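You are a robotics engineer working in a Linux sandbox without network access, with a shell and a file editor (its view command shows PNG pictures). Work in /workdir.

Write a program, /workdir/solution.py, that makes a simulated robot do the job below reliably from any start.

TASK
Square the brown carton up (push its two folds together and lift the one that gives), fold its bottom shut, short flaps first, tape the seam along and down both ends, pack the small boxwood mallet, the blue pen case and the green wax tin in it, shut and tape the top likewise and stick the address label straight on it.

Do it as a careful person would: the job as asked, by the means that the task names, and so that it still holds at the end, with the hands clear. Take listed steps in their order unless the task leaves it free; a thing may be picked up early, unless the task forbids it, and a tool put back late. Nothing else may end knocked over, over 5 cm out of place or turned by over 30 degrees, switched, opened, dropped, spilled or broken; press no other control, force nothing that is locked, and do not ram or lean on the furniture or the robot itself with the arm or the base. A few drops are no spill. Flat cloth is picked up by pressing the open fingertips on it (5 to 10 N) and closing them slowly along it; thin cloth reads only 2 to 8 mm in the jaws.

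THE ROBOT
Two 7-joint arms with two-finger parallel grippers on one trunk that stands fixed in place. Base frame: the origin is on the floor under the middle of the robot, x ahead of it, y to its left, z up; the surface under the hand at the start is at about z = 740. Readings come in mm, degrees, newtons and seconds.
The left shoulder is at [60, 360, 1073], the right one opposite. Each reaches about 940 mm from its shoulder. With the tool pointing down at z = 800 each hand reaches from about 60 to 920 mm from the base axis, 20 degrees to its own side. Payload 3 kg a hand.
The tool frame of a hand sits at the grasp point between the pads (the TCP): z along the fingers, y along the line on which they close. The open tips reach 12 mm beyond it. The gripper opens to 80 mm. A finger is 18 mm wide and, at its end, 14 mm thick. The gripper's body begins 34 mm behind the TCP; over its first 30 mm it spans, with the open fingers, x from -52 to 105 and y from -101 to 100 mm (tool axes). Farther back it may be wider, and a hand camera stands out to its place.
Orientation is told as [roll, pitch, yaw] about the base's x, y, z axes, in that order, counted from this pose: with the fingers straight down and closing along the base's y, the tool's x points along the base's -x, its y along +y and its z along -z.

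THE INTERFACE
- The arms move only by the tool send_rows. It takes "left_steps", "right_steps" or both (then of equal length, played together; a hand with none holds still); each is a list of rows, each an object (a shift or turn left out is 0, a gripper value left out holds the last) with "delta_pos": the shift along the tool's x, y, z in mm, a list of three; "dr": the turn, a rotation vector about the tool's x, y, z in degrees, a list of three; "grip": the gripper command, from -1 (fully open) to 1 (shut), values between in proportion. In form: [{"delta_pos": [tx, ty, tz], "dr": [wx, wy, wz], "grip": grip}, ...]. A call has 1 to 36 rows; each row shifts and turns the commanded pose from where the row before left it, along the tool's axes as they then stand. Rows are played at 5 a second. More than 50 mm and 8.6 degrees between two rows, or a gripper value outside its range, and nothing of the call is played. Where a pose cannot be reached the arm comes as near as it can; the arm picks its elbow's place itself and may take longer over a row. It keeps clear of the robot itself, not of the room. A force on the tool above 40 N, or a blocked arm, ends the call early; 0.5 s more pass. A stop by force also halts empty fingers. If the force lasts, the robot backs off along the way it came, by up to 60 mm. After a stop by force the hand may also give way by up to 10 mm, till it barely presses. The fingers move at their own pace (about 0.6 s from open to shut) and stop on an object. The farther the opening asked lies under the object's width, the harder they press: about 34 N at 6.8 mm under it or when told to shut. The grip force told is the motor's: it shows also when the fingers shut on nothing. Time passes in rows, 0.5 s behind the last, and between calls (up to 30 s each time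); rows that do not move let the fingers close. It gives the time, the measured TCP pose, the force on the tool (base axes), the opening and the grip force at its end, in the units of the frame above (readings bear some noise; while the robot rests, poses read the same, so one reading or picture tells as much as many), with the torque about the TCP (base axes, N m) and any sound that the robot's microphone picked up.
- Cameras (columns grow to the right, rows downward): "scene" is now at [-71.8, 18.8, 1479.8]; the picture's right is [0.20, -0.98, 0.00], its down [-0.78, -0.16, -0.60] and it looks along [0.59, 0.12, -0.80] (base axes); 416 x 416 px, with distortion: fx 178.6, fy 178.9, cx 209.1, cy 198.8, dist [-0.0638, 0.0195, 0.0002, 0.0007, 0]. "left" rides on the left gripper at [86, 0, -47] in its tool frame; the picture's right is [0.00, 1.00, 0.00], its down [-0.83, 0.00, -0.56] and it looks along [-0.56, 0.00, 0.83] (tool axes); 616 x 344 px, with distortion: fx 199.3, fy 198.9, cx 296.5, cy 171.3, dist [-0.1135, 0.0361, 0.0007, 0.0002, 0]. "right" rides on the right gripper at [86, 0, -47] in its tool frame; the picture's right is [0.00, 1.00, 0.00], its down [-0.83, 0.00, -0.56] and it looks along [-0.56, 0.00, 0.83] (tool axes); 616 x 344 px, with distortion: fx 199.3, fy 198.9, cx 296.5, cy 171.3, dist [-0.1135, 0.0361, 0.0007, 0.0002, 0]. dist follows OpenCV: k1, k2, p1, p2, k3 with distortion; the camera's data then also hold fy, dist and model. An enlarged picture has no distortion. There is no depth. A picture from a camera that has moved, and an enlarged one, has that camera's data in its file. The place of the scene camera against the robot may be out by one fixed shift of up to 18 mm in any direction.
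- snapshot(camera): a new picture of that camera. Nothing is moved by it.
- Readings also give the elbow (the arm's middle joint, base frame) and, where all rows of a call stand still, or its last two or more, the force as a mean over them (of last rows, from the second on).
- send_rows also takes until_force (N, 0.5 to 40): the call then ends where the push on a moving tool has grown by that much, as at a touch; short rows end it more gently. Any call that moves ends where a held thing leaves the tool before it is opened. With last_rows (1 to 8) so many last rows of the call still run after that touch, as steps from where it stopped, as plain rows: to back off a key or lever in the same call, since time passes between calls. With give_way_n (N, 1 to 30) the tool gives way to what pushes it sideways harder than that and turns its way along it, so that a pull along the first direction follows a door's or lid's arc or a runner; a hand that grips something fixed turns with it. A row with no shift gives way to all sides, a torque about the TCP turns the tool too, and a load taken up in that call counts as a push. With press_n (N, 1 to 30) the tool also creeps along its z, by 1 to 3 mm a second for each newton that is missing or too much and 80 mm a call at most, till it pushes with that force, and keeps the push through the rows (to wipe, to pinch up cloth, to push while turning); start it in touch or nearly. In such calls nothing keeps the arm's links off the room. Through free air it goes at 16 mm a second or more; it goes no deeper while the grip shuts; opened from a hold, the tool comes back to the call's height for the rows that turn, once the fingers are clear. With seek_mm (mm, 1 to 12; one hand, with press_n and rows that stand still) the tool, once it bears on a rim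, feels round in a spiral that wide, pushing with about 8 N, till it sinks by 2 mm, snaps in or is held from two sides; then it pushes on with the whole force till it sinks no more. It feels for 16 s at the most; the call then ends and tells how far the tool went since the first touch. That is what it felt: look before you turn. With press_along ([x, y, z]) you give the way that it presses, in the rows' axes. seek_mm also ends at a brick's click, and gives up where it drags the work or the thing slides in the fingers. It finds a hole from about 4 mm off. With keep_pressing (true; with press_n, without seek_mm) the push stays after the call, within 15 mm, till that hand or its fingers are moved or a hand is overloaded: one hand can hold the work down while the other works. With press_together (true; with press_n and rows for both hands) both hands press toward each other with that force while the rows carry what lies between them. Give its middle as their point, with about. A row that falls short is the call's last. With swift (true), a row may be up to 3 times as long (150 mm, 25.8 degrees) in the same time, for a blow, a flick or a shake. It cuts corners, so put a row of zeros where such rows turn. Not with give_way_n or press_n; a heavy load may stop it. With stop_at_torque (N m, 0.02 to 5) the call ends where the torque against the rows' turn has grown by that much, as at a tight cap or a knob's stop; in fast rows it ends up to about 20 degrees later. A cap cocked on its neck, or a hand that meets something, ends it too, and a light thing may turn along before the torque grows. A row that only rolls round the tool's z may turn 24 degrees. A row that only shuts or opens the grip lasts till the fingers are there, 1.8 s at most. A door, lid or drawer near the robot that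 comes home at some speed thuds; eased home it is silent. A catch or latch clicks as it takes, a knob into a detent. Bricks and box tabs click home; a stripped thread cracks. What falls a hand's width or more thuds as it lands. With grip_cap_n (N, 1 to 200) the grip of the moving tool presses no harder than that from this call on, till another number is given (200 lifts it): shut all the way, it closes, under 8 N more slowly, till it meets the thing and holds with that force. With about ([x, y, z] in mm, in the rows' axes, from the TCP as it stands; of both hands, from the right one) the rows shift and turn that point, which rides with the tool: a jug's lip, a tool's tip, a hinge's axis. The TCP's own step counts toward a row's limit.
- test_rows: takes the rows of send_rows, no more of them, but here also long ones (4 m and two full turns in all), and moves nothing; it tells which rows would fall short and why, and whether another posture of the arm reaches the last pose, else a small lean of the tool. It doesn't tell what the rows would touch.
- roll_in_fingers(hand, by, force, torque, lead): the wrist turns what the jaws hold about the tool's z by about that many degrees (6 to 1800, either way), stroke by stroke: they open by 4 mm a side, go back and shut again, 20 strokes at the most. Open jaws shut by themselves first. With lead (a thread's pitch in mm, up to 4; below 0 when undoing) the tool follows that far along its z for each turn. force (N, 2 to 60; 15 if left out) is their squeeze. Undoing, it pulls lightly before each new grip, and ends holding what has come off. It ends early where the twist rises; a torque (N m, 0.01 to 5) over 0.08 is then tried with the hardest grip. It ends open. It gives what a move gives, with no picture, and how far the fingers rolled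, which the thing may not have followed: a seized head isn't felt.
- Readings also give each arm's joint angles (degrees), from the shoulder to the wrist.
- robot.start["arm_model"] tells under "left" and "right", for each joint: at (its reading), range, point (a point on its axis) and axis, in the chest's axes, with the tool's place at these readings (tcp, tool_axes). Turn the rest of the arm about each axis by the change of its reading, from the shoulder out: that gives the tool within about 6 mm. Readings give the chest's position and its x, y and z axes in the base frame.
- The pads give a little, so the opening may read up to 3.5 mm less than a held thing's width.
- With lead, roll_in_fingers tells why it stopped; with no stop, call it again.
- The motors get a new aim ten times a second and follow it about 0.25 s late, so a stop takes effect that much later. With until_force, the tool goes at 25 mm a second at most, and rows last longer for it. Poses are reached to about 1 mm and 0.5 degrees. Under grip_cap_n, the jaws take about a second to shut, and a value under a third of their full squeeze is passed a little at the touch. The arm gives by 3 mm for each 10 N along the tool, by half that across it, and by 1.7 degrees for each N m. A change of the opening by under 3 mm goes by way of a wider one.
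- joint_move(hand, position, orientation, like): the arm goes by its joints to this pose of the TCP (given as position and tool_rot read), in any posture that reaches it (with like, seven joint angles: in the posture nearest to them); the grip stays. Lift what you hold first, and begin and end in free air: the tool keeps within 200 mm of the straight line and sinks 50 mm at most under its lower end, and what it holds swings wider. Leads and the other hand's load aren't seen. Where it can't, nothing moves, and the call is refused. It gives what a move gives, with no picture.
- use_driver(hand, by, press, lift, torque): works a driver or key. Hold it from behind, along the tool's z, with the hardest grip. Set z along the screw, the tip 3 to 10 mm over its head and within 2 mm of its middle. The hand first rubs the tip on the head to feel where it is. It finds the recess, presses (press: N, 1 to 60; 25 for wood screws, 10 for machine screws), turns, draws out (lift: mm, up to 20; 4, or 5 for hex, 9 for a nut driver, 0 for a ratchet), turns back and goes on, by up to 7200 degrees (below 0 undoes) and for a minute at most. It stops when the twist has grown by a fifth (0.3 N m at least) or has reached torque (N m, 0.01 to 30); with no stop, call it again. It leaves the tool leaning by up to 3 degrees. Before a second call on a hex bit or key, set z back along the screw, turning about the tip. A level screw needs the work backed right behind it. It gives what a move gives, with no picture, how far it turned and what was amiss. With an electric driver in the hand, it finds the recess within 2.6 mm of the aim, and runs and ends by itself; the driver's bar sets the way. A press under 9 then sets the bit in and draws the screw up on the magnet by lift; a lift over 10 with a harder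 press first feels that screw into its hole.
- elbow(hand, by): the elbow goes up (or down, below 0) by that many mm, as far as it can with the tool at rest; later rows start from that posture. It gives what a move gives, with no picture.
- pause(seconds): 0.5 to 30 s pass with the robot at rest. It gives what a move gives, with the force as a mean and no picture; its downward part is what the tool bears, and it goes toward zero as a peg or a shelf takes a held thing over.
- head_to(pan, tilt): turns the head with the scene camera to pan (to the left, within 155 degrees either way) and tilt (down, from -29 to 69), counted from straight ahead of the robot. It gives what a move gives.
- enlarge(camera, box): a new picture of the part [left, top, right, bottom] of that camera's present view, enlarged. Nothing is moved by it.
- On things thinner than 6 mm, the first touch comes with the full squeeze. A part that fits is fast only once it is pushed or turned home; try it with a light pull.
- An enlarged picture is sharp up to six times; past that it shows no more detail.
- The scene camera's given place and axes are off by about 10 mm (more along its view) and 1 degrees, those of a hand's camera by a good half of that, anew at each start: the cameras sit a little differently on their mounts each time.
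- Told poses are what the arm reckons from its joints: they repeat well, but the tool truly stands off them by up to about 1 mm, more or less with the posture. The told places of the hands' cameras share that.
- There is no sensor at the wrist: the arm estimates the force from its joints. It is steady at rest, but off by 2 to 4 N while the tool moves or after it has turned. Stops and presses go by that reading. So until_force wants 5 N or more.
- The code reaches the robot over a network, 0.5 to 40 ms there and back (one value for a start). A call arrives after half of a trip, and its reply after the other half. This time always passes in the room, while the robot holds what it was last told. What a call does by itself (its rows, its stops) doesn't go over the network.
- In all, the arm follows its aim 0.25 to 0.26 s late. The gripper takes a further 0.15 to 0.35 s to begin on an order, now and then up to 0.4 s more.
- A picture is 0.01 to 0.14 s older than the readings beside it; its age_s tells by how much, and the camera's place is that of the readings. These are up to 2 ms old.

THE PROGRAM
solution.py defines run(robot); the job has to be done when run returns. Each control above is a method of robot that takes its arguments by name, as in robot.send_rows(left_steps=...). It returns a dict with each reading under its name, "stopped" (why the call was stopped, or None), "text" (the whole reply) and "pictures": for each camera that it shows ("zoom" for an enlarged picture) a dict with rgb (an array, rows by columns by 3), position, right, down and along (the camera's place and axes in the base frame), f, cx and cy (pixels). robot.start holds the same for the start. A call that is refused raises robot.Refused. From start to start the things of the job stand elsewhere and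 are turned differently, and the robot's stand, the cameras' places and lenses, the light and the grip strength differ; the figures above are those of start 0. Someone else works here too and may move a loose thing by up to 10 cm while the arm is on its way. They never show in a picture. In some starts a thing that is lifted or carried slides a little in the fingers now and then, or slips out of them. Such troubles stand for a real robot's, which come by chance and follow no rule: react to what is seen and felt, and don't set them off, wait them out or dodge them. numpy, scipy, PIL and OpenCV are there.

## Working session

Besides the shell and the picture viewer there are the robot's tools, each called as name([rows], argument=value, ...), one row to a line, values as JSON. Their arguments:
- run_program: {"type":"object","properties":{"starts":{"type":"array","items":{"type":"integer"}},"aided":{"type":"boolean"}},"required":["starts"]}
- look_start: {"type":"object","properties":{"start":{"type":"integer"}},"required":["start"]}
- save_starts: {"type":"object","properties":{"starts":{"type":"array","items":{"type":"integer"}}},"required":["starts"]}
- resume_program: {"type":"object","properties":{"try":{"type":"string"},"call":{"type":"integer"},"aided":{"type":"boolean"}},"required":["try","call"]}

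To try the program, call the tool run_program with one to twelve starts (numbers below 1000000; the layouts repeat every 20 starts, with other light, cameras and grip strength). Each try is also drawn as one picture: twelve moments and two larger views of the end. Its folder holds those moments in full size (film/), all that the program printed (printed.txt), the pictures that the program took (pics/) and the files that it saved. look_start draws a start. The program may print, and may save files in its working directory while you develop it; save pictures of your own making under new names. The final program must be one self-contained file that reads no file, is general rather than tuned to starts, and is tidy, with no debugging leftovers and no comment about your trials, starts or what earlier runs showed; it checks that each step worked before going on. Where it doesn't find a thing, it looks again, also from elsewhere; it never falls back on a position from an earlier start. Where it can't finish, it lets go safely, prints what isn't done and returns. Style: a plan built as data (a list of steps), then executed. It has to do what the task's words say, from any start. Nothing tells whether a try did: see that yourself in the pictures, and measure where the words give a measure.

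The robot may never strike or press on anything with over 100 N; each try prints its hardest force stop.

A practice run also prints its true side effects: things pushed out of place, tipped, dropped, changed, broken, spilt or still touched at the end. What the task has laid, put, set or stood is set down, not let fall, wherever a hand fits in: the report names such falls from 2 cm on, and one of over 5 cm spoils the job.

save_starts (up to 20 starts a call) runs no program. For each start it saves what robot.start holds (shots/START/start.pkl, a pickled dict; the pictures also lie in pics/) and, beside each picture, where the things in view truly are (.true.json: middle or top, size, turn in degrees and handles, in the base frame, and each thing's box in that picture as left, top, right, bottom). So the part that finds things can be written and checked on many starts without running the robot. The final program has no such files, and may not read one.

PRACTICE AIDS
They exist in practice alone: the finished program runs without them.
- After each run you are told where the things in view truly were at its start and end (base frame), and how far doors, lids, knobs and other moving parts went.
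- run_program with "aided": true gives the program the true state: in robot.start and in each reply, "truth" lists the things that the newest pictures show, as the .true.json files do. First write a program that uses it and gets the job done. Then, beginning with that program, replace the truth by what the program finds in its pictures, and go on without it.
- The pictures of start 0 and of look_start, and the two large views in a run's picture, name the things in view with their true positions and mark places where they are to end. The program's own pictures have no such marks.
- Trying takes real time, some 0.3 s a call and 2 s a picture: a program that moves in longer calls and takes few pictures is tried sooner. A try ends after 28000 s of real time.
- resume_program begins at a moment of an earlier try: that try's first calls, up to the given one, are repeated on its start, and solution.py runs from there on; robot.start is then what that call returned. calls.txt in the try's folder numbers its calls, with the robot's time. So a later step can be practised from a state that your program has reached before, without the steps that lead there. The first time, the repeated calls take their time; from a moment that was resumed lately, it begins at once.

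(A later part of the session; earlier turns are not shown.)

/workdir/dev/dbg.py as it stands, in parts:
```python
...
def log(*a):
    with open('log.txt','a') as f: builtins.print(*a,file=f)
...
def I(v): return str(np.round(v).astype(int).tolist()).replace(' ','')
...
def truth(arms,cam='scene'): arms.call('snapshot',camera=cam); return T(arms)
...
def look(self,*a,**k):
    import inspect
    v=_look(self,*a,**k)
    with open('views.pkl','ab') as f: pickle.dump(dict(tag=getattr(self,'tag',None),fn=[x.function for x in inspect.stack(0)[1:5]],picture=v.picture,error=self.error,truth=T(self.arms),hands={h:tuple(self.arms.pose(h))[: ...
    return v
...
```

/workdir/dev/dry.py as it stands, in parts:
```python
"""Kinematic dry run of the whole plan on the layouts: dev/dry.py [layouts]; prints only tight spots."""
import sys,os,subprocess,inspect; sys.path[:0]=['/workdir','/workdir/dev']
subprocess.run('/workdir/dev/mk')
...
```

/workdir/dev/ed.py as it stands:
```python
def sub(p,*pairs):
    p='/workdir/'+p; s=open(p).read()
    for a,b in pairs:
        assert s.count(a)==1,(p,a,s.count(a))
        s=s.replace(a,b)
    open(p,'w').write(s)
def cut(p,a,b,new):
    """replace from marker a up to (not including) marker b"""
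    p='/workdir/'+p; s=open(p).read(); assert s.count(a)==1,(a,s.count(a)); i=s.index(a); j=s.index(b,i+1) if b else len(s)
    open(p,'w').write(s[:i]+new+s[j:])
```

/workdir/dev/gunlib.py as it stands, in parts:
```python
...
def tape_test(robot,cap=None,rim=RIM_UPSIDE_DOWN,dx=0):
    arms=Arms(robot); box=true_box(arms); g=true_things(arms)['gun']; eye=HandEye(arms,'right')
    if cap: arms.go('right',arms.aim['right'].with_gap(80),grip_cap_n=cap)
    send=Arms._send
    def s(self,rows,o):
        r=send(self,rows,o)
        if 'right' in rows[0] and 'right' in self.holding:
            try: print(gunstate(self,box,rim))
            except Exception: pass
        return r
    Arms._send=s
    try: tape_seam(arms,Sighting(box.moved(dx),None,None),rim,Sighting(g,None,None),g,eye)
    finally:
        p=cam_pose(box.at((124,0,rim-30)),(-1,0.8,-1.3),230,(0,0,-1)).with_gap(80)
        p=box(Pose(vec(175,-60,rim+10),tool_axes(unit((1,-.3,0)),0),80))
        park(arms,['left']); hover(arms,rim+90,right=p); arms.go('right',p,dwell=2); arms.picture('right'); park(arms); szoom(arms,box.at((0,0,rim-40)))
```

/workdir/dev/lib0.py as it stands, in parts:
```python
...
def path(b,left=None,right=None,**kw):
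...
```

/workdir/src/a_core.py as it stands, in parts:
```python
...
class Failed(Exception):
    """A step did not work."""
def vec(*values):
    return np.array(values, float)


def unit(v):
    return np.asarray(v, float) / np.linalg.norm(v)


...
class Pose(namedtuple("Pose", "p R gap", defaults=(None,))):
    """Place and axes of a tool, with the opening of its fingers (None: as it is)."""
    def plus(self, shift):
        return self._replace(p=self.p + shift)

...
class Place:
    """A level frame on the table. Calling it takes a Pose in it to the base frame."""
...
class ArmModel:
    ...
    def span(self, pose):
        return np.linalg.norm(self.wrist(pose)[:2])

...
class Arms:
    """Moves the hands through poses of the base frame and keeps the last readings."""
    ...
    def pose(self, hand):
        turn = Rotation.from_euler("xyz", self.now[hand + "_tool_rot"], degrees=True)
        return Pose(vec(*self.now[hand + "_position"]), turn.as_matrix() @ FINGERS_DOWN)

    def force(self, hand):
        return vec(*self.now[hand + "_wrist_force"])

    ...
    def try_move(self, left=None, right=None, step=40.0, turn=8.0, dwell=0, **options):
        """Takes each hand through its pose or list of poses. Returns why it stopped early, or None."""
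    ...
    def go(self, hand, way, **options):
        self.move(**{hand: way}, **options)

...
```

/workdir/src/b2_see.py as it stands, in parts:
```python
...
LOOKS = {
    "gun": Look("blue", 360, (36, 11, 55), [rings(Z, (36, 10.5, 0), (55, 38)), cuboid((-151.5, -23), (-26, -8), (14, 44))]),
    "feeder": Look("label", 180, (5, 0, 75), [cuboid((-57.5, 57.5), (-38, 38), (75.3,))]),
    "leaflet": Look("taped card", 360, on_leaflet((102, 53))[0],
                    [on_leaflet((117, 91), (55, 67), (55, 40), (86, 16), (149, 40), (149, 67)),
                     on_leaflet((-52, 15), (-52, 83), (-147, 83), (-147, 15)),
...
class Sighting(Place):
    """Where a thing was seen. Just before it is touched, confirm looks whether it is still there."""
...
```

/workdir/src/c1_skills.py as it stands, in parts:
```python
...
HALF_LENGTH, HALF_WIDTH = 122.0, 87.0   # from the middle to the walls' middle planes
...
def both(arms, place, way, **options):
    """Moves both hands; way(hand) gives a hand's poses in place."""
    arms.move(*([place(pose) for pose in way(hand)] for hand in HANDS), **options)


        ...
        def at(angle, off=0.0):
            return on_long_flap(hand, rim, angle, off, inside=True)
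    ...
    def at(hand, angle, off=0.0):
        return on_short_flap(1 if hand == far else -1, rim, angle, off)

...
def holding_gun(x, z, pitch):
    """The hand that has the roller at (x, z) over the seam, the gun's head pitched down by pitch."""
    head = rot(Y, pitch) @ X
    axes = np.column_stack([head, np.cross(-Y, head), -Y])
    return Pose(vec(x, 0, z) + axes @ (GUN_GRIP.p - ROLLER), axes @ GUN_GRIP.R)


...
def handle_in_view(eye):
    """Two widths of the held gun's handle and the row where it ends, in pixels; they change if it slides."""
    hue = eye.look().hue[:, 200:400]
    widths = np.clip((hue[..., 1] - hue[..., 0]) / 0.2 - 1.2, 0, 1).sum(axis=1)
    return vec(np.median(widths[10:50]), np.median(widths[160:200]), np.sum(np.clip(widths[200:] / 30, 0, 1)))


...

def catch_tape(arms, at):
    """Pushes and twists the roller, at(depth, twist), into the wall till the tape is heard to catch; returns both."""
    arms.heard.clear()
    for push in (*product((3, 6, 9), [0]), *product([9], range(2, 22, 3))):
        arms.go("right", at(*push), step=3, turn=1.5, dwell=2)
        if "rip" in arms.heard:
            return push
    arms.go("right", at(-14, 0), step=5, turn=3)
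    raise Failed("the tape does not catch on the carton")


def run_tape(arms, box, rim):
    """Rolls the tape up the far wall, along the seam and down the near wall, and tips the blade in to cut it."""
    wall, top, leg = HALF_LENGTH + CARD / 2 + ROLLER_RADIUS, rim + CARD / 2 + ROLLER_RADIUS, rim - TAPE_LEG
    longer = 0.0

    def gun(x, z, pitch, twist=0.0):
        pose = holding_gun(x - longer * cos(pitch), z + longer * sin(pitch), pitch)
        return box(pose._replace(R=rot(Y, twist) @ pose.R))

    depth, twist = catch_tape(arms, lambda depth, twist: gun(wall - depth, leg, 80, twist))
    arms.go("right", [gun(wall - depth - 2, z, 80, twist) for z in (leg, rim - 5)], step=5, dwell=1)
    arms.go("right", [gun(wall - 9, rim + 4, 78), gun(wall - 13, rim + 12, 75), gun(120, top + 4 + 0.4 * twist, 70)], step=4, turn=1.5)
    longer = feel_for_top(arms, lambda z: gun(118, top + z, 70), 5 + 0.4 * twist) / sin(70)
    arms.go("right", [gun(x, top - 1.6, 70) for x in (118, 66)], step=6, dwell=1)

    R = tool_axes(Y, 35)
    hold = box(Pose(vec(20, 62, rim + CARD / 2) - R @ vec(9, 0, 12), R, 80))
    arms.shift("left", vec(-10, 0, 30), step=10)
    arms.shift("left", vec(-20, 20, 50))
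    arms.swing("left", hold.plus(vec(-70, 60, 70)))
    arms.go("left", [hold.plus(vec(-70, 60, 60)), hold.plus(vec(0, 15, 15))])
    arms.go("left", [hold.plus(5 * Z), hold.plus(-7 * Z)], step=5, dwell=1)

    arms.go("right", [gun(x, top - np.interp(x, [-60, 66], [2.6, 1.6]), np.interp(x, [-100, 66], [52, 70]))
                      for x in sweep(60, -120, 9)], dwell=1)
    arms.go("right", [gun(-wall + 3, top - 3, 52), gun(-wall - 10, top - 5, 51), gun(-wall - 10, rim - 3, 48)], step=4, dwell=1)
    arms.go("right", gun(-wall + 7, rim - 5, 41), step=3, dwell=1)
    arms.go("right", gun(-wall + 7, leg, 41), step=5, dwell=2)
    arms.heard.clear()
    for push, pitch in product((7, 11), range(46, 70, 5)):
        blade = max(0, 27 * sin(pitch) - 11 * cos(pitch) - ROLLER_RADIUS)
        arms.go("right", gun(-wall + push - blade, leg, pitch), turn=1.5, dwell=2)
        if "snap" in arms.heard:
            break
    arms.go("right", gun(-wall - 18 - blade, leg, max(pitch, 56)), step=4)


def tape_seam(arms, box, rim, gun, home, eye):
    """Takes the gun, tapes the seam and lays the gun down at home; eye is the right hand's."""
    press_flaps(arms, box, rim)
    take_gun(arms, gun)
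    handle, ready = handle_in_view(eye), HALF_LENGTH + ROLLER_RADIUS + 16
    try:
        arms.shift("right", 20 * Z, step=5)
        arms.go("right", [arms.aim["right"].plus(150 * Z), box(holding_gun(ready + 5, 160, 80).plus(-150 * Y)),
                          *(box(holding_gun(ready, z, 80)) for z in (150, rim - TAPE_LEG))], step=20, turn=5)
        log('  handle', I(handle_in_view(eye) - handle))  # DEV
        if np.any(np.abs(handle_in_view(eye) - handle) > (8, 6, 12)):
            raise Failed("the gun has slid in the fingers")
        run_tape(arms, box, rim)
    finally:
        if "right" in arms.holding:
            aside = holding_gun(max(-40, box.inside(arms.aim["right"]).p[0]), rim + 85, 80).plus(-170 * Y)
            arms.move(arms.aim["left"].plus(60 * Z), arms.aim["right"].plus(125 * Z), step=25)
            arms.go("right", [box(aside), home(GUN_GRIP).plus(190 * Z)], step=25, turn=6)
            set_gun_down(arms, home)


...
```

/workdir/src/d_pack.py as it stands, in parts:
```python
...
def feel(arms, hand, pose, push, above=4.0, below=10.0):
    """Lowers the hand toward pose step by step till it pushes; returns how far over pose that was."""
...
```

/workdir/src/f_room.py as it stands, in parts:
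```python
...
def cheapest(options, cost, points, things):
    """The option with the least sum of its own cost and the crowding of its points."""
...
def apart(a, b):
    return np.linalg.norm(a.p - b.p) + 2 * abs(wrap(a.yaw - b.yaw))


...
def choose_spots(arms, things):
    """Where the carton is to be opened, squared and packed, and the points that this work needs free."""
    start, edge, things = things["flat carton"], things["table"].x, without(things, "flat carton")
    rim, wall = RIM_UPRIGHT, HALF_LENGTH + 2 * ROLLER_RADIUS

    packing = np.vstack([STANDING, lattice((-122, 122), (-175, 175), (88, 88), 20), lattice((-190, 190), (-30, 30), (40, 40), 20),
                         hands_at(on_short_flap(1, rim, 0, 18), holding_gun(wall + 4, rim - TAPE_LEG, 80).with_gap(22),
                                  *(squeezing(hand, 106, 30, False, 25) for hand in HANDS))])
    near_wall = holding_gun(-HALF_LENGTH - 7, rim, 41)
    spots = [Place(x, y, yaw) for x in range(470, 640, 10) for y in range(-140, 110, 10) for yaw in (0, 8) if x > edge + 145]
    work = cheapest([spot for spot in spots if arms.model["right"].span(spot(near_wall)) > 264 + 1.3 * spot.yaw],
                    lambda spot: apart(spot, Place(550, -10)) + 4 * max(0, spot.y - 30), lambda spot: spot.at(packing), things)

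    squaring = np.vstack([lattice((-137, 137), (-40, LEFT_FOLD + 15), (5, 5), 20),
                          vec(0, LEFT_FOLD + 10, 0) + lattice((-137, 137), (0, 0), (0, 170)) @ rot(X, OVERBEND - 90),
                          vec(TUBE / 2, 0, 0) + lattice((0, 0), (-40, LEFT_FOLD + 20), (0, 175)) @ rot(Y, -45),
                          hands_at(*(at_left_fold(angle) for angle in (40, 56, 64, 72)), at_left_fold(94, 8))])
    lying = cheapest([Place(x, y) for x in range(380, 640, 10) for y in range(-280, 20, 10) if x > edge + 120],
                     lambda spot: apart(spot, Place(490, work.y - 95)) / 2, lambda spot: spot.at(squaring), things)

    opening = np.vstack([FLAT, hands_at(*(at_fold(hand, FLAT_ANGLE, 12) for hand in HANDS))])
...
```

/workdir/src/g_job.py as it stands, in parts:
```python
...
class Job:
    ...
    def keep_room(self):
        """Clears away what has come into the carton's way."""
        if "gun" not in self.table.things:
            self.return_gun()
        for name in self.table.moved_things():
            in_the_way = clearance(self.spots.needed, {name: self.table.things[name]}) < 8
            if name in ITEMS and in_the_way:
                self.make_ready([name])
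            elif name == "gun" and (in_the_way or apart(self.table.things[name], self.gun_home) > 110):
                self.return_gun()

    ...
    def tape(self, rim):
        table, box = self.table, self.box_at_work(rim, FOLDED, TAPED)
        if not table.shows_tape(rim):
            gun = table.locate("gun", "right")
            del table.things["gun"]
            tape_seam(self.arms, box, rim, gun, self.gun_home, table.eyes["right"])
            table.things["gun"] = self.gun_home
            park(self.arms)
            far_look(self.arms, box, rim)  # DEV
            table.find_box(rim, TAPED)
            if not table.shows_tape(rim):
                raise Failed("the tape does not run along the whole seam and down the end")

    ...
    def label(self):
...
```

```bash
cd /workdir && cat > /tmp/ed1.py <<'E'
import sys; sys.path.insert(0,'/workdir/dev')
from ed import *
sub('src/c1_skills.py',
('''    hue = eye.look().hue[:, 200:400]
    widths = np.clip((hue[..., 1] - hue[..., 0]) / 0.2 - 1.2, 0, 1).sum(axis=1)
''','''    if not eye:
        return np.zeros(3)
    hue = eye.look().hue
    patches, _ = ndimage.label(hue[..., 1] - hue[..., 0] > 0.34)
    widths = (patches == np.bincount(patches[patches > 0], minlength=2)[1:].argmax() + 1).sum(axis=1)
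'''),
('''till the tape is heard to catch; returns both."""
    arms.heard.clear()
    for push in (*product((3, 6, 9), [0]), *product([9], range(2, 22, 3))):
        arms.go("right", at(*push), step=3, turn=1.5, dwell=2)
        if "rip" in arms.heard:
            return push
    arms.go("right", at(-14, 0), step=5, turn=3)
    raise Failed("the tape does not catch on the carton")
''','''till the tape is heard to catch; returns both."""
    arms.heard.clear()
    for push in (*product((3, 6, 9), [0]), *product([9], range(2, most_twist + 1, 3))):
        arms.go("right", at(*push), step=3, turn=1.5, dwell=2)
        if "rip" in arms.heard:
            break
    return push


def near_wall_pitch(arms, box):
    """The flattest pitch of the gun that leaves the arm room at the near wall, or None. A flat gun pries the jaws less."""
    return next((pitch for pitch in range(26, 42, 3)
                 if arms.model["right"].span(box(holding_gun(-HALF_LENGTH - 7, 0, pitch))) > 264 + 1.3 * box.yaw), None)
'''),
('def catch_tape(arms, at):','def catch_tape(arms, at, most_twist):'),
('''gun(wall - depth, leg, 80, twist))
''','''gun(wall - depth, leg, 80, twist), 20)
    if "rip" not in arms.heard:
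        arms.go("right", gun(wall + 14, leg, 80), step=5, turn=3)
        raise Failed("the tape does not catch on the carton")
'''),
('''    arms.go("right", gun(-wall + 7, rim - 5, 41), step=3, dwell=1)
    arms.go("right", gun(-wall + 7, leg, 41), step=5, dwell=2)
''','''    flat = near_wall_pitch(arms, box) or 41
    depth, twist = catch_tape(arms, lambda depth, twist: gun(-wall + depth + 2, rim - 5, flat, -twist), 11)
    log('  near', flat, depth, twist, arms.heard)  # DEV
    arms.go("right", [gun(-wall + depth + 4, z, flat, -twist) for z in (rim - 5, leg)], step=5, dwell=2)
'''),
('''def tape_seam(arms, box, rim, gun, home, eye):
    """Takes the gun, tapes the seam and lays the gun down at home; eye is the right hand's."""''',
'''def tape_seam(arms, box, rim, gun, home):
    """Takes the gun, tapes the seam and lays the gun down at home."""'''),
('handle, ready = handle_in_view(eye),','handle, ready = handle_in_view(gun.eye),'),
('''        log('  handle', I(handle_in_view(eye) - handle))  # DEV
        if np.any(np.abs(handle_in_view(eye) - handle) > (8, 6, 12)):''','''        log('  handle', I(handle_in_view(gun.eye) - handle))  # DEV
        if np.any(np.abs(handle_in_view(gun.eye) - handle) > (13, 8, 12)):'''))
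sub('src/g_job.py',('self.gun_home, table.eyes["right"])','self.gun_home)'))
sub('src/f_room.py',('''    near_wall = holding_gun(-HALF_LENGTH - 7, rim, 41)
''',''),
('''    work = cheapest([spot for spot in spots if arms.model["right"].span(spot(near_wall)) > 264 + 1.3 * spot.yaw],
                    lambda spot: apart(spot, Place(550, -10)) + 4 * max(0, spot.y - 30), lambda spot: spot.at(packing), things)
''','''    pitches = {spot: near_wall_pitch(arms, spot) for spot in spots}
    work = cheapest(filter(pitches.get, spots), lambda spot: apart(spot, Place(550, -10)) + 4 * max(0, spot.y - 30) + 4 * pitches[spot],
                    lambda spot: spot.at(packing), things)
'''))
sub('dev/gunlib.py',('Sighting(g,None,None),g,eye)','Sighting(g,LOOKS["gun"],eye),g)'))
E
python3 /tmp/ed1.py; dev/resume 078_start3 'tape the bottom' 'tape the bottom'; for s in 6 10 15; do echo == $s; sed 's/ [a-z][a-z]:-\?[0-9]*//g' runs/078_start$s/log.txt | awk '/== square/{k=1} /== stand/{k=0} k' | grep -v " hover \| swing \| feel" | cut -c1-150 | head -42; done
```

```text
call 210
== 6
== square the carton up
  seen flat carton (611,-68,65) 0.91 moved [0.0,0.0,0.0] err [1.0,-0.4,-0.1]
66 slide_flat t78 l[560,13,795] F[0,0,0] g30 r[663,-145,796] F[-1,-2,2] g30 
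  confirm card [-0.5,0.1,-0.1] 0.67
75 slide_flat t94 l[522,-29,765] F[2,2,3] g30 r[420,-188,768] F[3,1,7] g30 C[470,-31,742]y-84t0 
76 slide_flat t95 l[521,-29,854] F[1,0,-2] g30 r[419,-189,856] F[-1,-1,1] g30 
  seen flat carton (478,-116,6) 0.93 moved [8.3,-6.1,6.0] err [-0.3,-1.3,0.0]
82 slide_flat t105 l[472,-22,794] F[0,0,-1] g30 r[484,-209,796] F[-1,-2,2] g30 
  confirm card [0.0,0.8,0.2] 0.65
92 slide_flat t118 l[474,-16,765] F[-2,-2,8] g30 r[467,-204,768] F[2,-3,5] g30 C[471,-26,742]y-88t0 
93 slide_flat t119 l[474,-15,854] F[2,-1,-2] g30 r[465,-204,855] F[0,-2,0] g30 C[470,-26,742]y-88t0 
  seen flat carton (474,-112,2) 0.96 moved [3.5,-1.7,2.4] err [-0.4,-0.3,0.4]
98 open_flat t129 l[463,111,775] F[1,-1,0] g60 r[484,-333,777] F[0,-3,2] g60 
  confirm card [-0.1,-0.0,-0.0] 0.85
100 open_flat t131 l[464,111,756] F[1,1,-1] g60 r[484,-333,757] F[0,-1,2] g60 
101 open_flat t134 l[464,103,755] F[-1,9,1] g60 r[484,-324,764] F[1,-11,0] g60 C[471,-26,744]y-88t1 
102 open_flat t135 l[464,102,755] F[-1,14,2] g60 r[483,-324,764] F[1,-14,1] g60 
103 open_flat t136 l[464,102,755] F[-1,17,3] g60 r[483,-324,764] F[0,-18,1] g60 C[471,-26,742]y-88t0 
104 open_flat t137 l[464,102,755] F[-3,22,4] g60 r[483,-324,764] F[0,-22,1] g60 
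105 open_flat t138 l[464,102,755] F[-2,24,4] g60 r[484,-324,764] F[0,-27,2] g60 
106 open_flat t144 l[463,104,755] F[1,5,-1] g60 r[482,-292,855] F[1,-7,2] g60 
107 open_flat t146 l[489,76,754] F[-1,5,-2] g60 r[491,-320,855] F[-1,-6,2] g60 C[491,-54,742]y-90t0 
108 overbend t153 l[489,129,788] F[1,4,-1] g60 r[491,-178,883] F[0,-7,2] g60 C[491,-49,742]y-90t0 
109 overbend t156 l[489,288,1007] F[1,-1,-2] g60 C[493,28,742]y-89t0 
110 overbend t160 r[492,-93,891] F[0,-2,6] g60 C[496,31,742]y-87t0 stopped in row 20 (right hand): the force on the tool passed its limit at 44 N (the
FAIL square the carton up Failed('stopped in row 20 (right hand): the force on the tool passed its limit at 44 N (the readings are from after the stop
111 let_go t163 l[490,287,1008] F[1,0,-1] g80 r[492,-94,892] F[0,-3,2] g79 C[493,30,742]y-89t0 
112 let_go t165 l[489,288,1057] F[1,-1,-2] g80 r[491,-86,938] F[-1,-3,1] g80 C[492,31,764]y-88t11 
  tube (500,-54,4) 35 0.94
121 open_flat t179 l[483,170,775] F[1,0,1] g60 r[515,-251,866] F[0,-2,2] g60 
  confirm taped card [0.1,0.3,0.1] 0.88
123 open_flat t181 l[483,171,757] F[2,-1,6] g60 r[514,-251,845] F[0,-1,3] g60 
124 open_flat t184 l[484,160,757] F[-1,6,6] g60 r[514,-236,852] F[0,-6,3] g60 C[495,30,742]y-86t0 
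125 open_flat t185 l[484,160,757] F[-1,5,6] g60 r[513,-233,856] F[0,-6,4] g60 C[494,30,742]y-86t0 
126 open_flat t189 l[490,74,755] F[0,2,-2] g60 r[490,-319,855] F[1,-1,2] g60 C[489,-57,742]y-90t0 
127 overbend t197 l[489,128,786] F[0,4,-3] g60 r[491,-179,880] F[0,-9,2] g60 C[490,-59,742]y-90t0 
128 overbend t199 l[489,286,1007] F[2,-1,-2] g60 C[489,3,742]y-90t0 
129 overbend t204 r[494,-85,884] F[0,-1,8] g60 C[491,4,742]y-89t0 stopped in row 22 (right hand): the force on the tool passed its limit at 42 N (the 
FAIL square the carton up Failed('stopped in row 22 (right hand): the force on the tool passed its limit at 42 N (the readings are from after the stop
130 let_go t206 l[489,286,1007] F[1,0,0] g80 r[494,-85,884] F[-1,-3,1] g80 
131 let_go t208 l[490,286,1057] F[1,0,-2] g80 r[494,-76,931] F[0,-2,2] g80 C[492,6,764]y-89t11 
  review mallet (371,235,91) [-13.5,-10.9,-4.0] 0.92
== 10
== square the carton up
  seen flat carton (581,-92,-18) 0.96 moved [0.1,0.0,0.0] err [0.8,0.1,0.5]
52 slide_flat t61 l[581,3,796] F[2,0,0] g30 r[584,-185,794] F[-1,0,-2] g30 
  confirm card [-0.0,0.3,0.0] 0.69
61 slide_flat t76 l[553,-35,765] F[-1,4,8] g31 r[548,-223,768] F[-4,3,6] g30 C[580,-48,742]y-110t0 
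62 slide_flat t77 l[553,-36,854] F[1,-2,2] g30 r[548,-224,855] F[0,0,-3] g30 C[580,-49,742]y-110t0 
  seen flat carton (553,-129,-19) 0.97 moved [3.4,0.6,1.0] err [2.2,-0.2,1.0]
67 open_flat t87 l[627,80,776] F[3,1,2] g60 r[481,-338,776] F[1,2,-2] g60 
  confirm card [0.5,1.4,0.2] 0.80
69 open_flat t89 l[627,80,756] F[2,1,2] g60 r[481,-338,757] F[-1,0,-1] g60 
70 open_flat t92 l[625,73,756] F[4,10,2] g60 r[484,-330,763] F[-2,-8,-5] g60 C[580,-48,744]y-109t1 
71 open_flat t93 l[625,74,756] F[4,13,2] g60 r[485,-330,763] F[-4,-12,-4] g60 C[581,-47,743]y-109t1 
72 open_flat t94 l[625,73,756] F[3,16,3] g60 r[485,-329,763] F[-5,-15,-4] g60 C[581,-47,744]y-110t1 
73 open_flat t96 l[625,74,756] F[6,19,2] g60 r[485,-329,763] F[-6,-18,-2] g60 C[581,-47,742]y-109t0 
74 open_flat t97 l[626,74,756] F[5,21,2] g60 r[485,-328,763] F[-7,-21,-2] g60 
75 open_flat t98 l[626,74,756] F[8,24,3] g60 r[485,-328,763] F[-8,-24,-2] g60 C[582,-46,742]y-109t0 
76 open_flat t104 l[625,75,755] F[3,6,1] g60 r[496,-300,854] F[-1,-7,-1] g60 C[581,-48,742]y-109t0 
77 open_flat t106 l[552,85,755] F[2,7,1] g60 r[551,-310,855] F[0,-6,0] g60 C[549,-45,742]y-90t0 
78 overbend t114 l[551,139,787] F[2,7,1] g60 r[550,-168,882] F[-1,-7,-2] g60 C[549,-47,743]y-90t1 
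79 overbend t116 l[551,296,1008] F[2,1,0] g60 C[547,45,742]y-91t0 
80 overbend t121 r[554,-79,891] F[2,0,3] g60 C[547,51,742]y-90t0 stopped in row 21 (right hand): the force on the tool passed its limit at 47 N (the r
FAIL square the carton up Failed('stopped in row 21 (right hand): the force on the tool passed its limit at 47 N (the readings are from after the stop
81 let_go t123 l[551,296,1008] F[2,0,1] g80 r[553,-80,892] F[-1,-2,-2] g80 C[545,52,742]y-90t0 
82 let_go t126 l[550,296,1057] F[1,0,0] g80 r[552,-72,937] F[-2,-2,-4] g80 C[545,54,763]y-90t10 
  tube (541,-39,2) 36 0.76
90 open_flat t140 l[536,186,804] F[3,0,2] g60 r[549,-238,882] F[-1,0,-4] g60 stopped in row 7 (left hand): the force on the tool passed its limit at 4
FAIL square the carton up Failed('stopped in row 7 (left hand): the force on the tool passed its limit at 40 N (the readings are from after the stop);
91 let_go t141 l[536,186,805] F[2,2,4] g80 r[549,-238,882] F[0,0,-2] g80 
92 let_go t143 l[536,186,854] F[0,0,-1] g80 r[548,-238,932] F[-1,0,-4] g80 
  review mallet (459,276,90) [-21.4,9.3,-6.2] 0.86
  tube (542,-39,2) 36 0.74
101 open_flat t159 l[531,187,775] F[0,0,1] g60 r[550,-235,869] F[-1,0,-4] g60 
  confirm taped card [-0.5,-0.6,-0.2] 0.65
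103 open_flat t161 l[532,187,758] F[1,2,10] g60 r[550,-235,848] F[0,0,-1] g60 
104 open_flat t164 l[533,177,758] F[0,5,12] g60 r[549,-219,854] F[-1,0,-3] g60 
105 open_flat t165 l[533,177,758] F[0,5,11] g60 r[549,-216,858] F[0,-1,-5] g60 
106 open_flat t169 l[550,84,755] F[2,0,2] g60 r[550,-306,858] F[-1,0,-4] g60 C[561,-46,742]y-90t0 
107 overbend t177 l[550,137,787] F[0,-1,-1] g60 r[550,-167,882] F[0,0,-3] g60 
108 overbend t180 l[548,297,1008] F[1,-1,0] g60 
109 overbend t186 r[549,-72,846] F[0,1,-2] g60 
110 overbend t209 
111 overbend t212 r[549,-173,888] F[1,0,-2] g60 
== 15
== square the carton up
  seen flat carton (442,-33,-8) 0.95 moved [-0.0,-0.0,-0.0] err [-1.2,-0.8,-0.2]
97 slide_flat t137 l[441,62,799] F[0,-2,-1] g30 r[444,-126,800] F[2,1,4] g30 
  confirm card [-0.0,0.3,0.1] 0.69
106 slide_flat t149 l[402,46,769] F[3,2,5] g30 r[400,-143,772] F[4,2,8] g30 C[418,35,742]y-100t0 
107 slide_flat t150 l[402,46,859] F[0,-2,1] g30 r[398,-143,860] F[2,1,4] g30 C[417,35,742]y-100t0 
  seen flat carton (402,-50,-9) 0.92 moved [2.3,0.3,0.6] err [-0.2,-0.2,0.6]
112 open_flat t157 l[438,171,775] F[-2,0,0] g60 r[366,-268,777] F[1,0,4] g60 
  confirm card [0.0,0.3,0.0] 0.90
114 open_flat t159 l[438,171,755] F[0,0,-1] g60 r[366,-268,757] F[2,1,4] g60 
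115 open_flat t162 l[437,163,755] F[1,9,0] g60 r[367,-258,763] F[1,-9,3] g60 C[417,36,744]y-100t1 
116 open_flat t163 l[437,163,756] F[1,14,1] g60 r[367,-258,763] F[-1,-15,3] g60 
117 open_flat t165 l[437,163,756] F[2,17,1] g60 r[366,-258,763] F[0,-18,4] g60 C[417,36,742]y-100t0 
118 open_flat t166 l[437,163,756] F[3,22,2] g60 r[366,-258,763] F[0,-23,4] g60 C[416,36,742]y-100t0 
119 open_flat t167 l[437,163,756] F[3,25,2] g60 r[366,-258,763] F[-1,-27,4] g60 
120 open_flat t173 l[437,164,755] F[0,3,-1] g60 r[372,-227,854] F[1,-5,6] g60 C[417,36,742]y-100t0 
121 open_flat t175 l[399,146,755] F[1,3,1] g60 r[400,-249,854] F[2,-4,5] g60 C[400,16,742]y-90t0 
122 overbend t183 l[400,199,787] F[0,2,2] g60 r[400,-108,882] F[1,-5,7] g60 C[401,21,742]y-90t0 
123 overbend t185 l[400,357,1008] F[0,-2,-2] g60 C[401,96,742]y-90t0 
124 overbend t188 r[401,-67,890] F[4,-1,6] g60 C[400,101,742]y-88t0 stopped in row 11 (right hand): the force on the tool passed its limit at 40 N (th
FAIL square the carton up Failed('stopped in row 11 (right hand): the force on the tool passed its limit at 40 N (the readings are from after the stop
125 let_go t189 l[400,358,1008] F[-1,-1,-2] g80 r[401,-68,890] F[1,-1,6] g80 C[397,100,742]y-89t0 
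126 let_go t191 l[400,357,1058] F[0,-2,-2] g80 r[402,-62,938] F[3,-1,4] g80 C[398,102,759]y-88t9 
  tube (406,11,4) 26 0.91
135 open_flat t208 l[391,235,775] F[-1,0,1] g60 r[419,-199,843] F[2,0,5] g60 
  confirm taped card [-0.0,-0.0,-0.0] 0.87
137 open_flat t209 l[391,235,758] F[-2,0,2] g60 r[419,-199,826] F[2,2,3] g60 stopped in row 4 (left hand): the force on the tool passed its limit at 4
FAIL square the carton up Failed('stopped in row 4 (left hand): the force on the tool passed its limit at 40 N (the readings are from after the stop);
138 let_go t211 l[391,235,758] F[0,-2,1] g79 r[419,-199,826] F[3,1,3] g80 
139 let_go t213 l[391,235,808] F[-3,-2,-2] g80 r[418,-199,876] F[2,0,4] g80 
  tube (406,11,4) 26 0.91
151 open_flat t234 l[391,236,775] F[0,-2,-1] g60 r[419,-199,842] F[2,0,5] g60 
  confirm taped card [0.2,0.2,0.0] 0.77
153 open_flat t236 l[390,235,757] F[-1,-3,8] g60 r[419,-199,823] F[3,1,6] g60 
154 open_flat t239 l[392,225,757] F[-2,2,8] g60 r[418,-185,829] F[3,0,4] g60 C[401,96,742]y-87t0 
155 open_flat t242 l[391,226,757] F[-2,2,7] g60 r[417,-169,853] F[3,-2,5] g60 C[400,96,742]y-86t0 
156 open_flat t246 l[400,145,755] F[-2,5,0] g60 r[400,-251,853] F[2,-1,6] g60 C[400,15,742]y-90t0 
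157 overbend t253 l[400,199,788] F[0,3,-2] g60 r[400,-109,882] F[1,-6,11] g60 C[400,20,742]y-90t0 
158 overbend t256 l[399,357,1008] F[-1,0,1] g60 rF[3,-1,8] 
159 overbend t262 r[400,-13,848] F[4,-4,13] g60 C[400,25,742]y-90t0 
160 overbend t284 rF[4,-3,14] C[400,26,742]y-90t0 
161 overbend t288 r[400,-115,887] F[3,1,4] g60 
```

```bash
cd /workdir && for s in 3 4 9 11 12 17 19; do echo == $s; sed 's/ g60//g' runs/078_start$s/log.txt | grep -B1 -A3 -m1 "overbend" | cut -c1-130; done; grep -B1 -A3 "overbend" runs/078_start6/log.txt | sed 's/ g60//g' | cut -c1-130 | head -5;  grep  "overbend" runs/078_start6/log.txt | sed 's/ g60//g' | cut -c1-130 | tail -6
```

```text
== 3
141 open_flat t241 l[490,106,755] F[0,6,-1] r[492,-291,853] F[-1,-3,2] C[490,-24,742]y-90t0 lw:36 
142 overbend t248 l[491,159,788] F[2,8,-2] r[491,-148,882] F[-2,-6,7] C[489,-19,742]y-90t0 lw:92 
143 overbend t251 l[490,318,1008] F[1,3,-1] rF[-1,-3,8] 
144 overbend t257 r[491,-53,848] F[-4,-4,10] C[489,-15,742]y-90t0 lw:135 
145 overbend t280 rF[-2,-3,12] C[489,-14,742]y-90t0 
== 4
98 open_flat t133 l[549,106,755] F[-2,4,0] r[550,-291,854] F[0,-5,3] C[548,-24,742]y-90t0 
99 overbend t140 l[550,159,788] F[-1,5,2] r[550,-148,883] F[-1,-7,6] C[548,-19,742]y-90t0 lw:92 
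100 overbend t143 l[550,317,1008] F[-1,0,1] rF[-1,-2,8] 
101 overbend t149 r[550,-51,848] F[-1,-4,9] C[547,-13,742]y-90t0 lw:135 
102 overbend t172 rF[-2,-4,8] C[547,-12,742]y-90t0 
== 9
144 open_flat t223 l[550,85,755] F[1,5,2] r[551,-311,854] F[2,-1,3] C[549,-45,742]y-91t0 
145 overbend t230 l[551,138,788] F[1,8,2] r[552,-168,883] F[0,-4,8] C[549,-41,742]y-91t0 lw:92 
146 overbend t233 l[550,297,1007] F[0,2,0] lw:93 
147 overbend t239 r[553,-72,849] F[0,-1,13] C[550,-33,742]y-91t0 lw:135 
148 overbend t261 rF[1,0,11] C[549,-32,742]y-91t0 
== 11
91 open_flat t141 l[419,106,755] F[2,3,0] r[421,-289,854] F[2,-6,1] C[419,-25,742]y-90t0 
92 overbend t148 l[419,158,787] F[1,6,3] r[421,-147,882] F[3,-9,1] C[419,-21,742]y-90t0 lw:93 
93 overbend t150 l[420,284,987] F[2,-1,2] C[419,-6,742]y-90t0 lw:88 
94 swing t152 l[420,283,987] F[2,-1,2] q[-5,-26,18,158,10,48,-86] C[419,-5,742]y-90t0 
95 overbend t153 l[420,317,1007] F[0,0,2] 
== 12
101 open_flat t145 l[490,65,756] F[-3,4,-9] r[490,-331,855] F[0,-1,-1] 
102 overbend t153 l[491,118,790] F[-4,6,-6] r[490,-189,883] F[0,-5,1] lw:91 
103 overbend t155 l[490,278,1009] F[-3,1,-10] lw:88 
104 overbend t162 lF[-2,1,-9] r[490,-92,848] F[-1,0,2] lw:135 
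105 overbend t184 lF[-2,1,-8] 
== 17
95 open_flat t140 l[400,46,754] F[1,5,-1] r[400,-349,854] F[2,2,-1] C[399,-84,742]y-90t0 
96 overbend t148 l[401,98,787] F[2,6,1] r[401,-208,883] F[3,-1,-1] C[400,-80,742]y-90t0 lw:92 rt:0 
97 overbend t150 l[400,190,968] F[2,0,-1] C[400,-70,742]y-90t0 lw:89 
98 swing t151 l[400,190,967] F[2,1,0] q[8,-21,19,157,10,44,-71] 
99 overbend t152 l[400,256,1007] F[2,0,-1] C[400,-69,742]y-90t0 
== 19
80 open_flat t116 l[469,17,754] F[4,4,1] r[470,-381,853] F[-4,-1,0] C[471,-114,742]y-91t0 lw:37 
81 overbend t123 l[470,70,787] F[4,6,1] r[470,-238,882] F[-5,-3,5] C[470,-108,742]y-90t0 lw:91 
82 overbend t126 l[470,227,1008] F[5,3,1] lw:92 
83 overbend t132 r[470,-142,848] F[-2,-3,8] C[470,-104,742]y-90t0 lw:135 
84 overbend t154 rF[-3,-1,7] C[470,-103,742]y-90t0 
107 open_flat t146 l[489,76,754] F[-1,5,-2] r[491,-320,855] F[-1,-6,2] C[491,-54,742]y-90t0 
108 overbend t153 l[489,129,788] F[1,4,-1] r[491,-178,883] F[0,-7,2] C[491,-49,742]y-90t0 lw:92 
109 overbend t156 l[489,288,1007] F[1,-1,-2] C[493,28,742]y-89t0 lb:1 lw:65 
110 overbend t160 r[492,-93,891] F[0,-2,6] C[496,31,742]y-87t0 bb:1 lb:3 lw:96 rb:1 stopped in row 20 (right hand): the force on t
FAIL square the carton up Failed('stopped in row 20 (right hand): the force on the tool passed its limit at 44 N (the readings are
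162 overbend t260 l[490,129,786] F[-1,3,1] r[489,-179,881] F[0,-6,2] C[491,-59,742]y-90t0 lw:96 
163 overbend t263 l[491,286,1007] F[2,0,0] C[490,-48,742]y-90t0 lw:93 
164 overbend t270 r[490,-83,849] F[0,-6,16] C[491,-46,742]y-90t0 lw:135 
165 overbend t292 rF[1,-5,16] C[492,-45,742]y-90t0 
166 overbend t296 r[490,-184,888] F[0,-1,0] C[491,-46,742]y-90t0 lw:95 
167 overbend t298 r[490,-233,968] F[0,-2,1] lw:94 
```

resume_program(try="078_start3", call=210, aided=true)

```text
start 3: the program ran to its end; ended at 564 s after 64 calls; force stops 2, the hardest at 40 N; side effects: none; picture: runs/079_start3/film.png
truly, at the start (base frame, mm): brown carton middle [399.0, 3.0, 742.0], turned -65.0 degrees; small boxwood mallet middle [374.0, 316.0, 765.0], turned 25.0 degrees; brown carton inside top [359.0, -16.0, 828.0], turned -65.0 degrees; blue pen case middle [525.0, 264.0, 752.0], turned 113.0 degrees; green wax tin middle [652.0, 94.0, 752.0], turned -110.0 degrees; address label middle [645.0, 288.0, 815.0], turned -107.0 degrees; label feeder middle [670.0, 280.0, 777.0], turned -107.0 degrees; brown carton left wall middle [385.0, 35.0, 749.0], turned to 2.0 degrees (shut 90.0, open 0.0); brown carton back wall middle [470.0, -151.0, 752.0], turned to 178.0 degrees (shut 90.0, open 0.0); brown carton left bottom flap middle [303.0, -2.0, 749.0], turned to 0.0 degrees (shut 90.0, open 0.0); brown carton front bottom flap middle [314.0, -36.0, 742.0], turned to 0.0 degrees (shut 90.0, open 0.0); brown carton back bottom flap middle [384.0, -190.0, 752.0], turned to 0.0 degrees (shut 90.0, open 0.0); brown carton left top flap middle [466.0, 72.0, 749.0], turned to 0.0 degrees (shut 90.0, open 0.0); brown carton front top flap middle [484.0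, 42.0, 742.0], turned to 0.0 degrees (shut 90.0, open 0.0); brown carton back top flap middle [555.0, -112.0, 752.0], turned to 0.0 degrees (shut 90.0, open 0.0)
truly, at the end (base frame, mm): brown carton middle [548.0, 79.0, 876.0], turned 179.0 degrees; small boxwood mallet middle [374.0, 316.0, 765.0], turned 25.0 degrees; brown carton inside top [547.0, -7.0, 921.0], turned 179.0 degrees; blue pen case middle [481.0, 348.0, 752.0], turned 90.0 degrees; green wax tin middle [553.0, 394.0, 752.0], turned -110.0 degrees; address label middle [645.0, 288.0, 815.0], turned -107.0 degrees; brown carton back wall middle [545.0, -94.0, 876.0], turned to 90.1 degrees (shut 90.0, open 0.0); brown carton back bottom flap middle [546.0, -51.0, 927.0], turned to 90.1 degrees (shut 90.0, open 0.0); blue tape gun middle [557.0, -398.0, 769.0], turned 20.0 degrees; brown carton front bottom flap middle [547.0, 36.0, 927.0], turned to 90.2 degrees (shut 90.0, open 0.0); brown carton right bottom flap middle [468.0, -6.0, 923.0], turned to 89.9 degrees (shut 90.0, open 0.0); brown carton right wall middle [425.0, -5.0, 876.0], turned to 89.9 degrees (shut 90.0, open 0.0); label feeder middle [670.0, 280.0, 777.0], turned -107.0 degrees; brown carton back top flap middle [545.0, -94.0, 783.0], turned to 0.5 degrees (shut 90.0, open 0.0); brown carton left bottom flap middle [625.0, -9.0, 923.0], turned to 89.9 degrees (shut 90.0, open 0.0)
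truly, parts that move: brown carton left wall turns from 90 (shut) to 0 (open) degrees: 2 at the start, 2 to 135 on the way, 89.9 at the end; brown carton back wall turns from 90 (shut) to 0 (open) degrees: 178 at the start, 45 to 178 on the way, 90.1 at the end; brown carton left bottom flap turns from 90 (shut) to 0 (open) degrees: 0 at the start, 0 to 106.4 on the way, 89.9 at the end; brown carton front bottom flap turns from 90 (shut) to 0 (open) degrees: 0 at the start, -49.7 to 90.3 on the way, 90.2 at the end; brown carton back bottom flap turns from 90 (shut) to 0 (open) degrees: 0 at the start, -49.5 to 90.3 on the way, 90.1 at the end; brown carton left top flap turns from 90 (shut) to 0 (open) degrees: 0 at the start, 0 to 0 on the way, 0 at the end; brown carton front top flap turns from 90 (shut) to 0 (open) degrees: 0 at the start, 0 to 2.6 on the way, 1.3 at the end; brown carton back top flap turns from 90 (shut) to 0 (open) degrees: 0 at the start, -0.4 to 1.4 on the way, 0.5 at the end
```

```bash
cd /workdir && sed 's/ [a-z][a-z]:-\?[0-9]*//g;s/lF\[[^]]*\] //' runs/079_start3/log.txt | grep "catch\|near\|  tape\|handle\|run_tape.* r\[\|FAIL" | cut -c1-120; for s in 3 9 4; do echo == $s; sed 's/ [a-z][a-z]:-\?[0-9]*//g' runs/078_start$s/log.txt | awk '/== make room/{k=1} /== square/{k=0} k' | grep -B7 FAIL | cut -c1-140 ; done
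```

```text
  tape [[0.43, 0.57, 0.47, 0.44, 0.46], [-0.01, 0.11, 0.01, -0.02, 0.0]]
  handle [5,2,-1]
234 catch_tape t484 r[684,-15,1052] F[2,3,-4] g22 
235 catch_tape t485 r[681,-15,1053] F[3,2,-3] g22 
236 catch_tape t486 r[678,-15,1053] F[3,2,-3] g22 heard: rip
237 run_tape t489 r[676,-14,1094] F[2,4,-2] g22 heard: rip
238 run_tape t492 r[640,-14,1115] F[-1,3,-3] g22 
246 run_tape t502 r[586,-13,1110] F[1,0,3] g22 heard: rip
252 run_tape t518 r[349,-9,1093] F[0,4,3] g22 heard: rip, rip, rip
253 run_tape t522 r[313,-8,1071] F[-1,3,-2] g22 C[548,79,876]y179t90 
254 catch_tape t526 r[283,-7,1032] F[-4,1,-2] g23 q[25,-22,14,170,127,74,-33] heard: rip
  near 29 3 0 ['rip']
255 run_tape t529 r[286,-8,990] F[-4,2,-2] g23 SLID[-29,15,7] heard: rip
256 run_tape t532 r[324,-9,1024] F[-2,1,-2] g23 heard: snap
257 run_tape t534 r[326,-8,1038] F[-4,2,-3] g23 
  tape [[1.21, 1.23, 1.22, 1.23, 1.27], [0.76, 0.77, 0.77, 0.78, 0.82]]
== 3
55 feel t82 l[523,264,779] F[0,2,0] g80 
56 feel t83 l[523,264,778] F[0,2,-1] g80 
57 feel t84 l[523,264,776] F[1,2,1] g80 
58 feel t86 l[523,264,776] F[-1,2,4] g80 
59 feel t87 l[523,264,776] F[-2,2,7] g80 
60 feel t88 l[523,264,776] F[-4,3,12] g80 
61 drag t91 l[510,316,776] F[-1,0,-1] g80 stopped in row 12 (left hand): the force on the tool passed its limit at 40 N (the readings are fr
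FAIL make room Failed('stopped in row 12 (left hand): the force on the tool passed its limit at 40 N (the readings are from after the stop);
--
78 feel t144 l[513,313,779] F[-2,-1,0] g80 
79 feel t145 l[514,313,777] F[-2,-1,0] g80 
80 feel t146 l[513,313,776] F[-2,-1,2] g80 
81 feel t148 l[513,313,776] F[-3,0,5] g80 
82 feel t149 l[513,313,776] F[-4,0,8] g80 
83 feel t150 l[513,313,776] F[-6,0,13] g80 
84 drag t152 l[500,356,777] F[-1,-1,0] g80 stopped in row 10 (left hand): the force on the tool passed its limit at 40 N (the readings are f
FAIL make room Failed('stopped in row 10 (left hand): the force on the tool passed its limit at 40 N (the readings are from after the stop);
== 9
53 feel t78 l[652,304,779] F[1,0,1] g80 
54 feel t79 l[652,304,778] F[0,0,1] g80 
55 feel t80 l[652,304,776] F[0,0,1] g80 
56 feel t82 l[652,304,775] F[-2,0,6] g80 
57 feel t83 l[652,304,775] F[-3,1,8] g80 
58 feel t84 l[652,304,775] F[-4,1,10] g80 
59 drag t85 l[654,319,776] F[0,1,2] g80 stopped in row 5 (left hand): the force on the tool passed its limit at 40 N (the readings are from 
FAIL make room Failed('stopped in row 5 (left hand): the force on the tool passed its limit at 40 N (the readings are from after the stop); 
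--
75 feel t115 l[655,316,778] F[1,1,1] g80 
76 feel t116 l[654,316,778] F[1,1,0] g80 
77 feel t117 l[654,316,776] F[0,1,2] g80 
78 feel t118 l[654,316,776] F[-1,1,3] g80 
79 feel t119 l[654,316,776] F[-2,1,8] g80 
80 feel t120 l[654,316,776] F[-3,1,10] g80 
81 drag t124 l[664,406,776] F[0,1,2] g80 stopped in row 18 (left hand): the force on the tool passed its limit at 40 N (the readings are fro
FAIL make room Failed('stopped in row 18 (left hand): the force on the tool passed its limit at 40 N (the readings are from after the stop);
== 4
38 feel t40 l[684,275,777] F[-2,-1,4] g80 
39 feel t41 l[683,276,775] F[-2,0,4] g80 
40 feel t42 l[683,276,774] F[-2,0,4] g80 
41 feel t43 l[684,276,772] F[-2,0,3] g80 
42 feel t44 l[684,275,771] F[-2,0,4] g80 
43 feel t46 l[684,276,769] F[-2,0,4] g80 
44 feel t47 l[684,276,768] F[-2,0,3] g80 
FAIL make room Failed('the fingers meet nothing') ['make_room:1695', 'make_ready:1706', 'drag:1274', 'feel:1203']
```

```bash
cd /workdir && sed 's/ [a-z][a-z]:-\?[0-9]*//g' runs/078_start4/log.txt | awk '/== make room/{k=1} /== square/{k=0} k' | grep -v "feel\|hover\|swing" | head -24| cut -c1-120; cat > /tmp/e.py <<'E'
def _run(robot):
    arms=Arms(robot); p0=arms.aim['left']
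    arms.go('left',p0.plus(8*Z),dwell=2); p0=arms.pose('left'); arms.aim['left']=p0
    top=Pose(vec(p0.p[0],p0.p[1],776),p0.R); d=unit((-13,52,0))*60; sign=1
    for step,push,opt in ((8,9,{}),(8,9,{}),(3,9,dict(until_force=10)),(3,9,dict(until_force=10)),(8,5,{}),(8,5,{}),(3,5,dict(until_force=10)),(3,5,dict(until_force=10)),(6,5,dict(press_n=7)),(6,5,dict(press_n=7))):
        now=arms.pose('left'); top=Pose(vec(now.p[0],now.p[1],776),p0.R)
        h=feel(arms,'left',top,push)
        r=arms.try_move(arms.aim['left'].plus(sign*d),step=step,**opt); sign=-sign
        t=truth(arms,'left')['blue pen case']
        log('R',step,push,opt,h,(r or '')[:60],I(arms.pose('left').p),I(arms.force('left')),t['centre'],t['yaw'],t.get('tilt'))
E
dev/mk /tmp/e.py
```

```text
== make room
  spots (550,-110,0) (550,-110,0) (570,-10,0)
  seen pen case (682,274,-80) 1.00 moved [-0.0,-0.0,0.0] err [0.4,-0.8,0.4]
  seen tin (584,259,0) 0.96 moved [-0.0,0.0,0.7] err [0.7,0.1,50.4]
  seen mallet (492,283,89) 0.87 moved [-0.0,0.0,-0.0] err [0.6,-0.2,-0.3]
  shift pen case drag (682,274,-80) (641,389,-65)
33 come_to t34 l[683,276,832] F[-2,-1,2] g80 
  confirm navy [-1.9,0.7,0.3] 0.48
45 let_go t49 l[684,276,768] F[-2,0,3] g80 r[421,-350,1120] F[-1,1,-2] g80 
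46 let_go t51 l[683,275,817] F[-2,-1,4] g80 r[420,-350,1169] F[-1,1,-1] g80 
  review pen case (656,192,-80) [-26.6,-82.1,-0.5] 0.95
  seen pen case (656,192,-80) 0.95 moved [0.0,-0.0,0.0] err [0.8,-0.8,-0.1]
  shift pen case carry (656,192,-80) (628,350,-50)
54 come_to t64 l[662,156,814] F[-1,0,2] g66 
  confirm navy [-1.4,0.1,0.3] 1.00
56 take t66 l[660,168,760] F[-1,-1,2] g66 
57 grasp t68 l[660,168,760] F[0,0,2] g39 IN[23,0,13] 
58 take t70 l[662,156,815] F[-1,1,2] g39 
59 set_down t74 l[644,331,770] F[0,-1,2] g39 
60 set_down t75 l[645,330,761] F[1,1,0] g39 
61 set_down t76 l[645,330,761] F[1,1,1] g66 
62 set_down t78 l[675,294,986] F[-1,0,0] g66 
  seen pen case (629,350,-50) 1.00 moved [1.0,0.1,-0.1] err [0.2,-0.1,-0.2]
  spots (550,-110,0) (550,-110,0) (570,-10,0)
```

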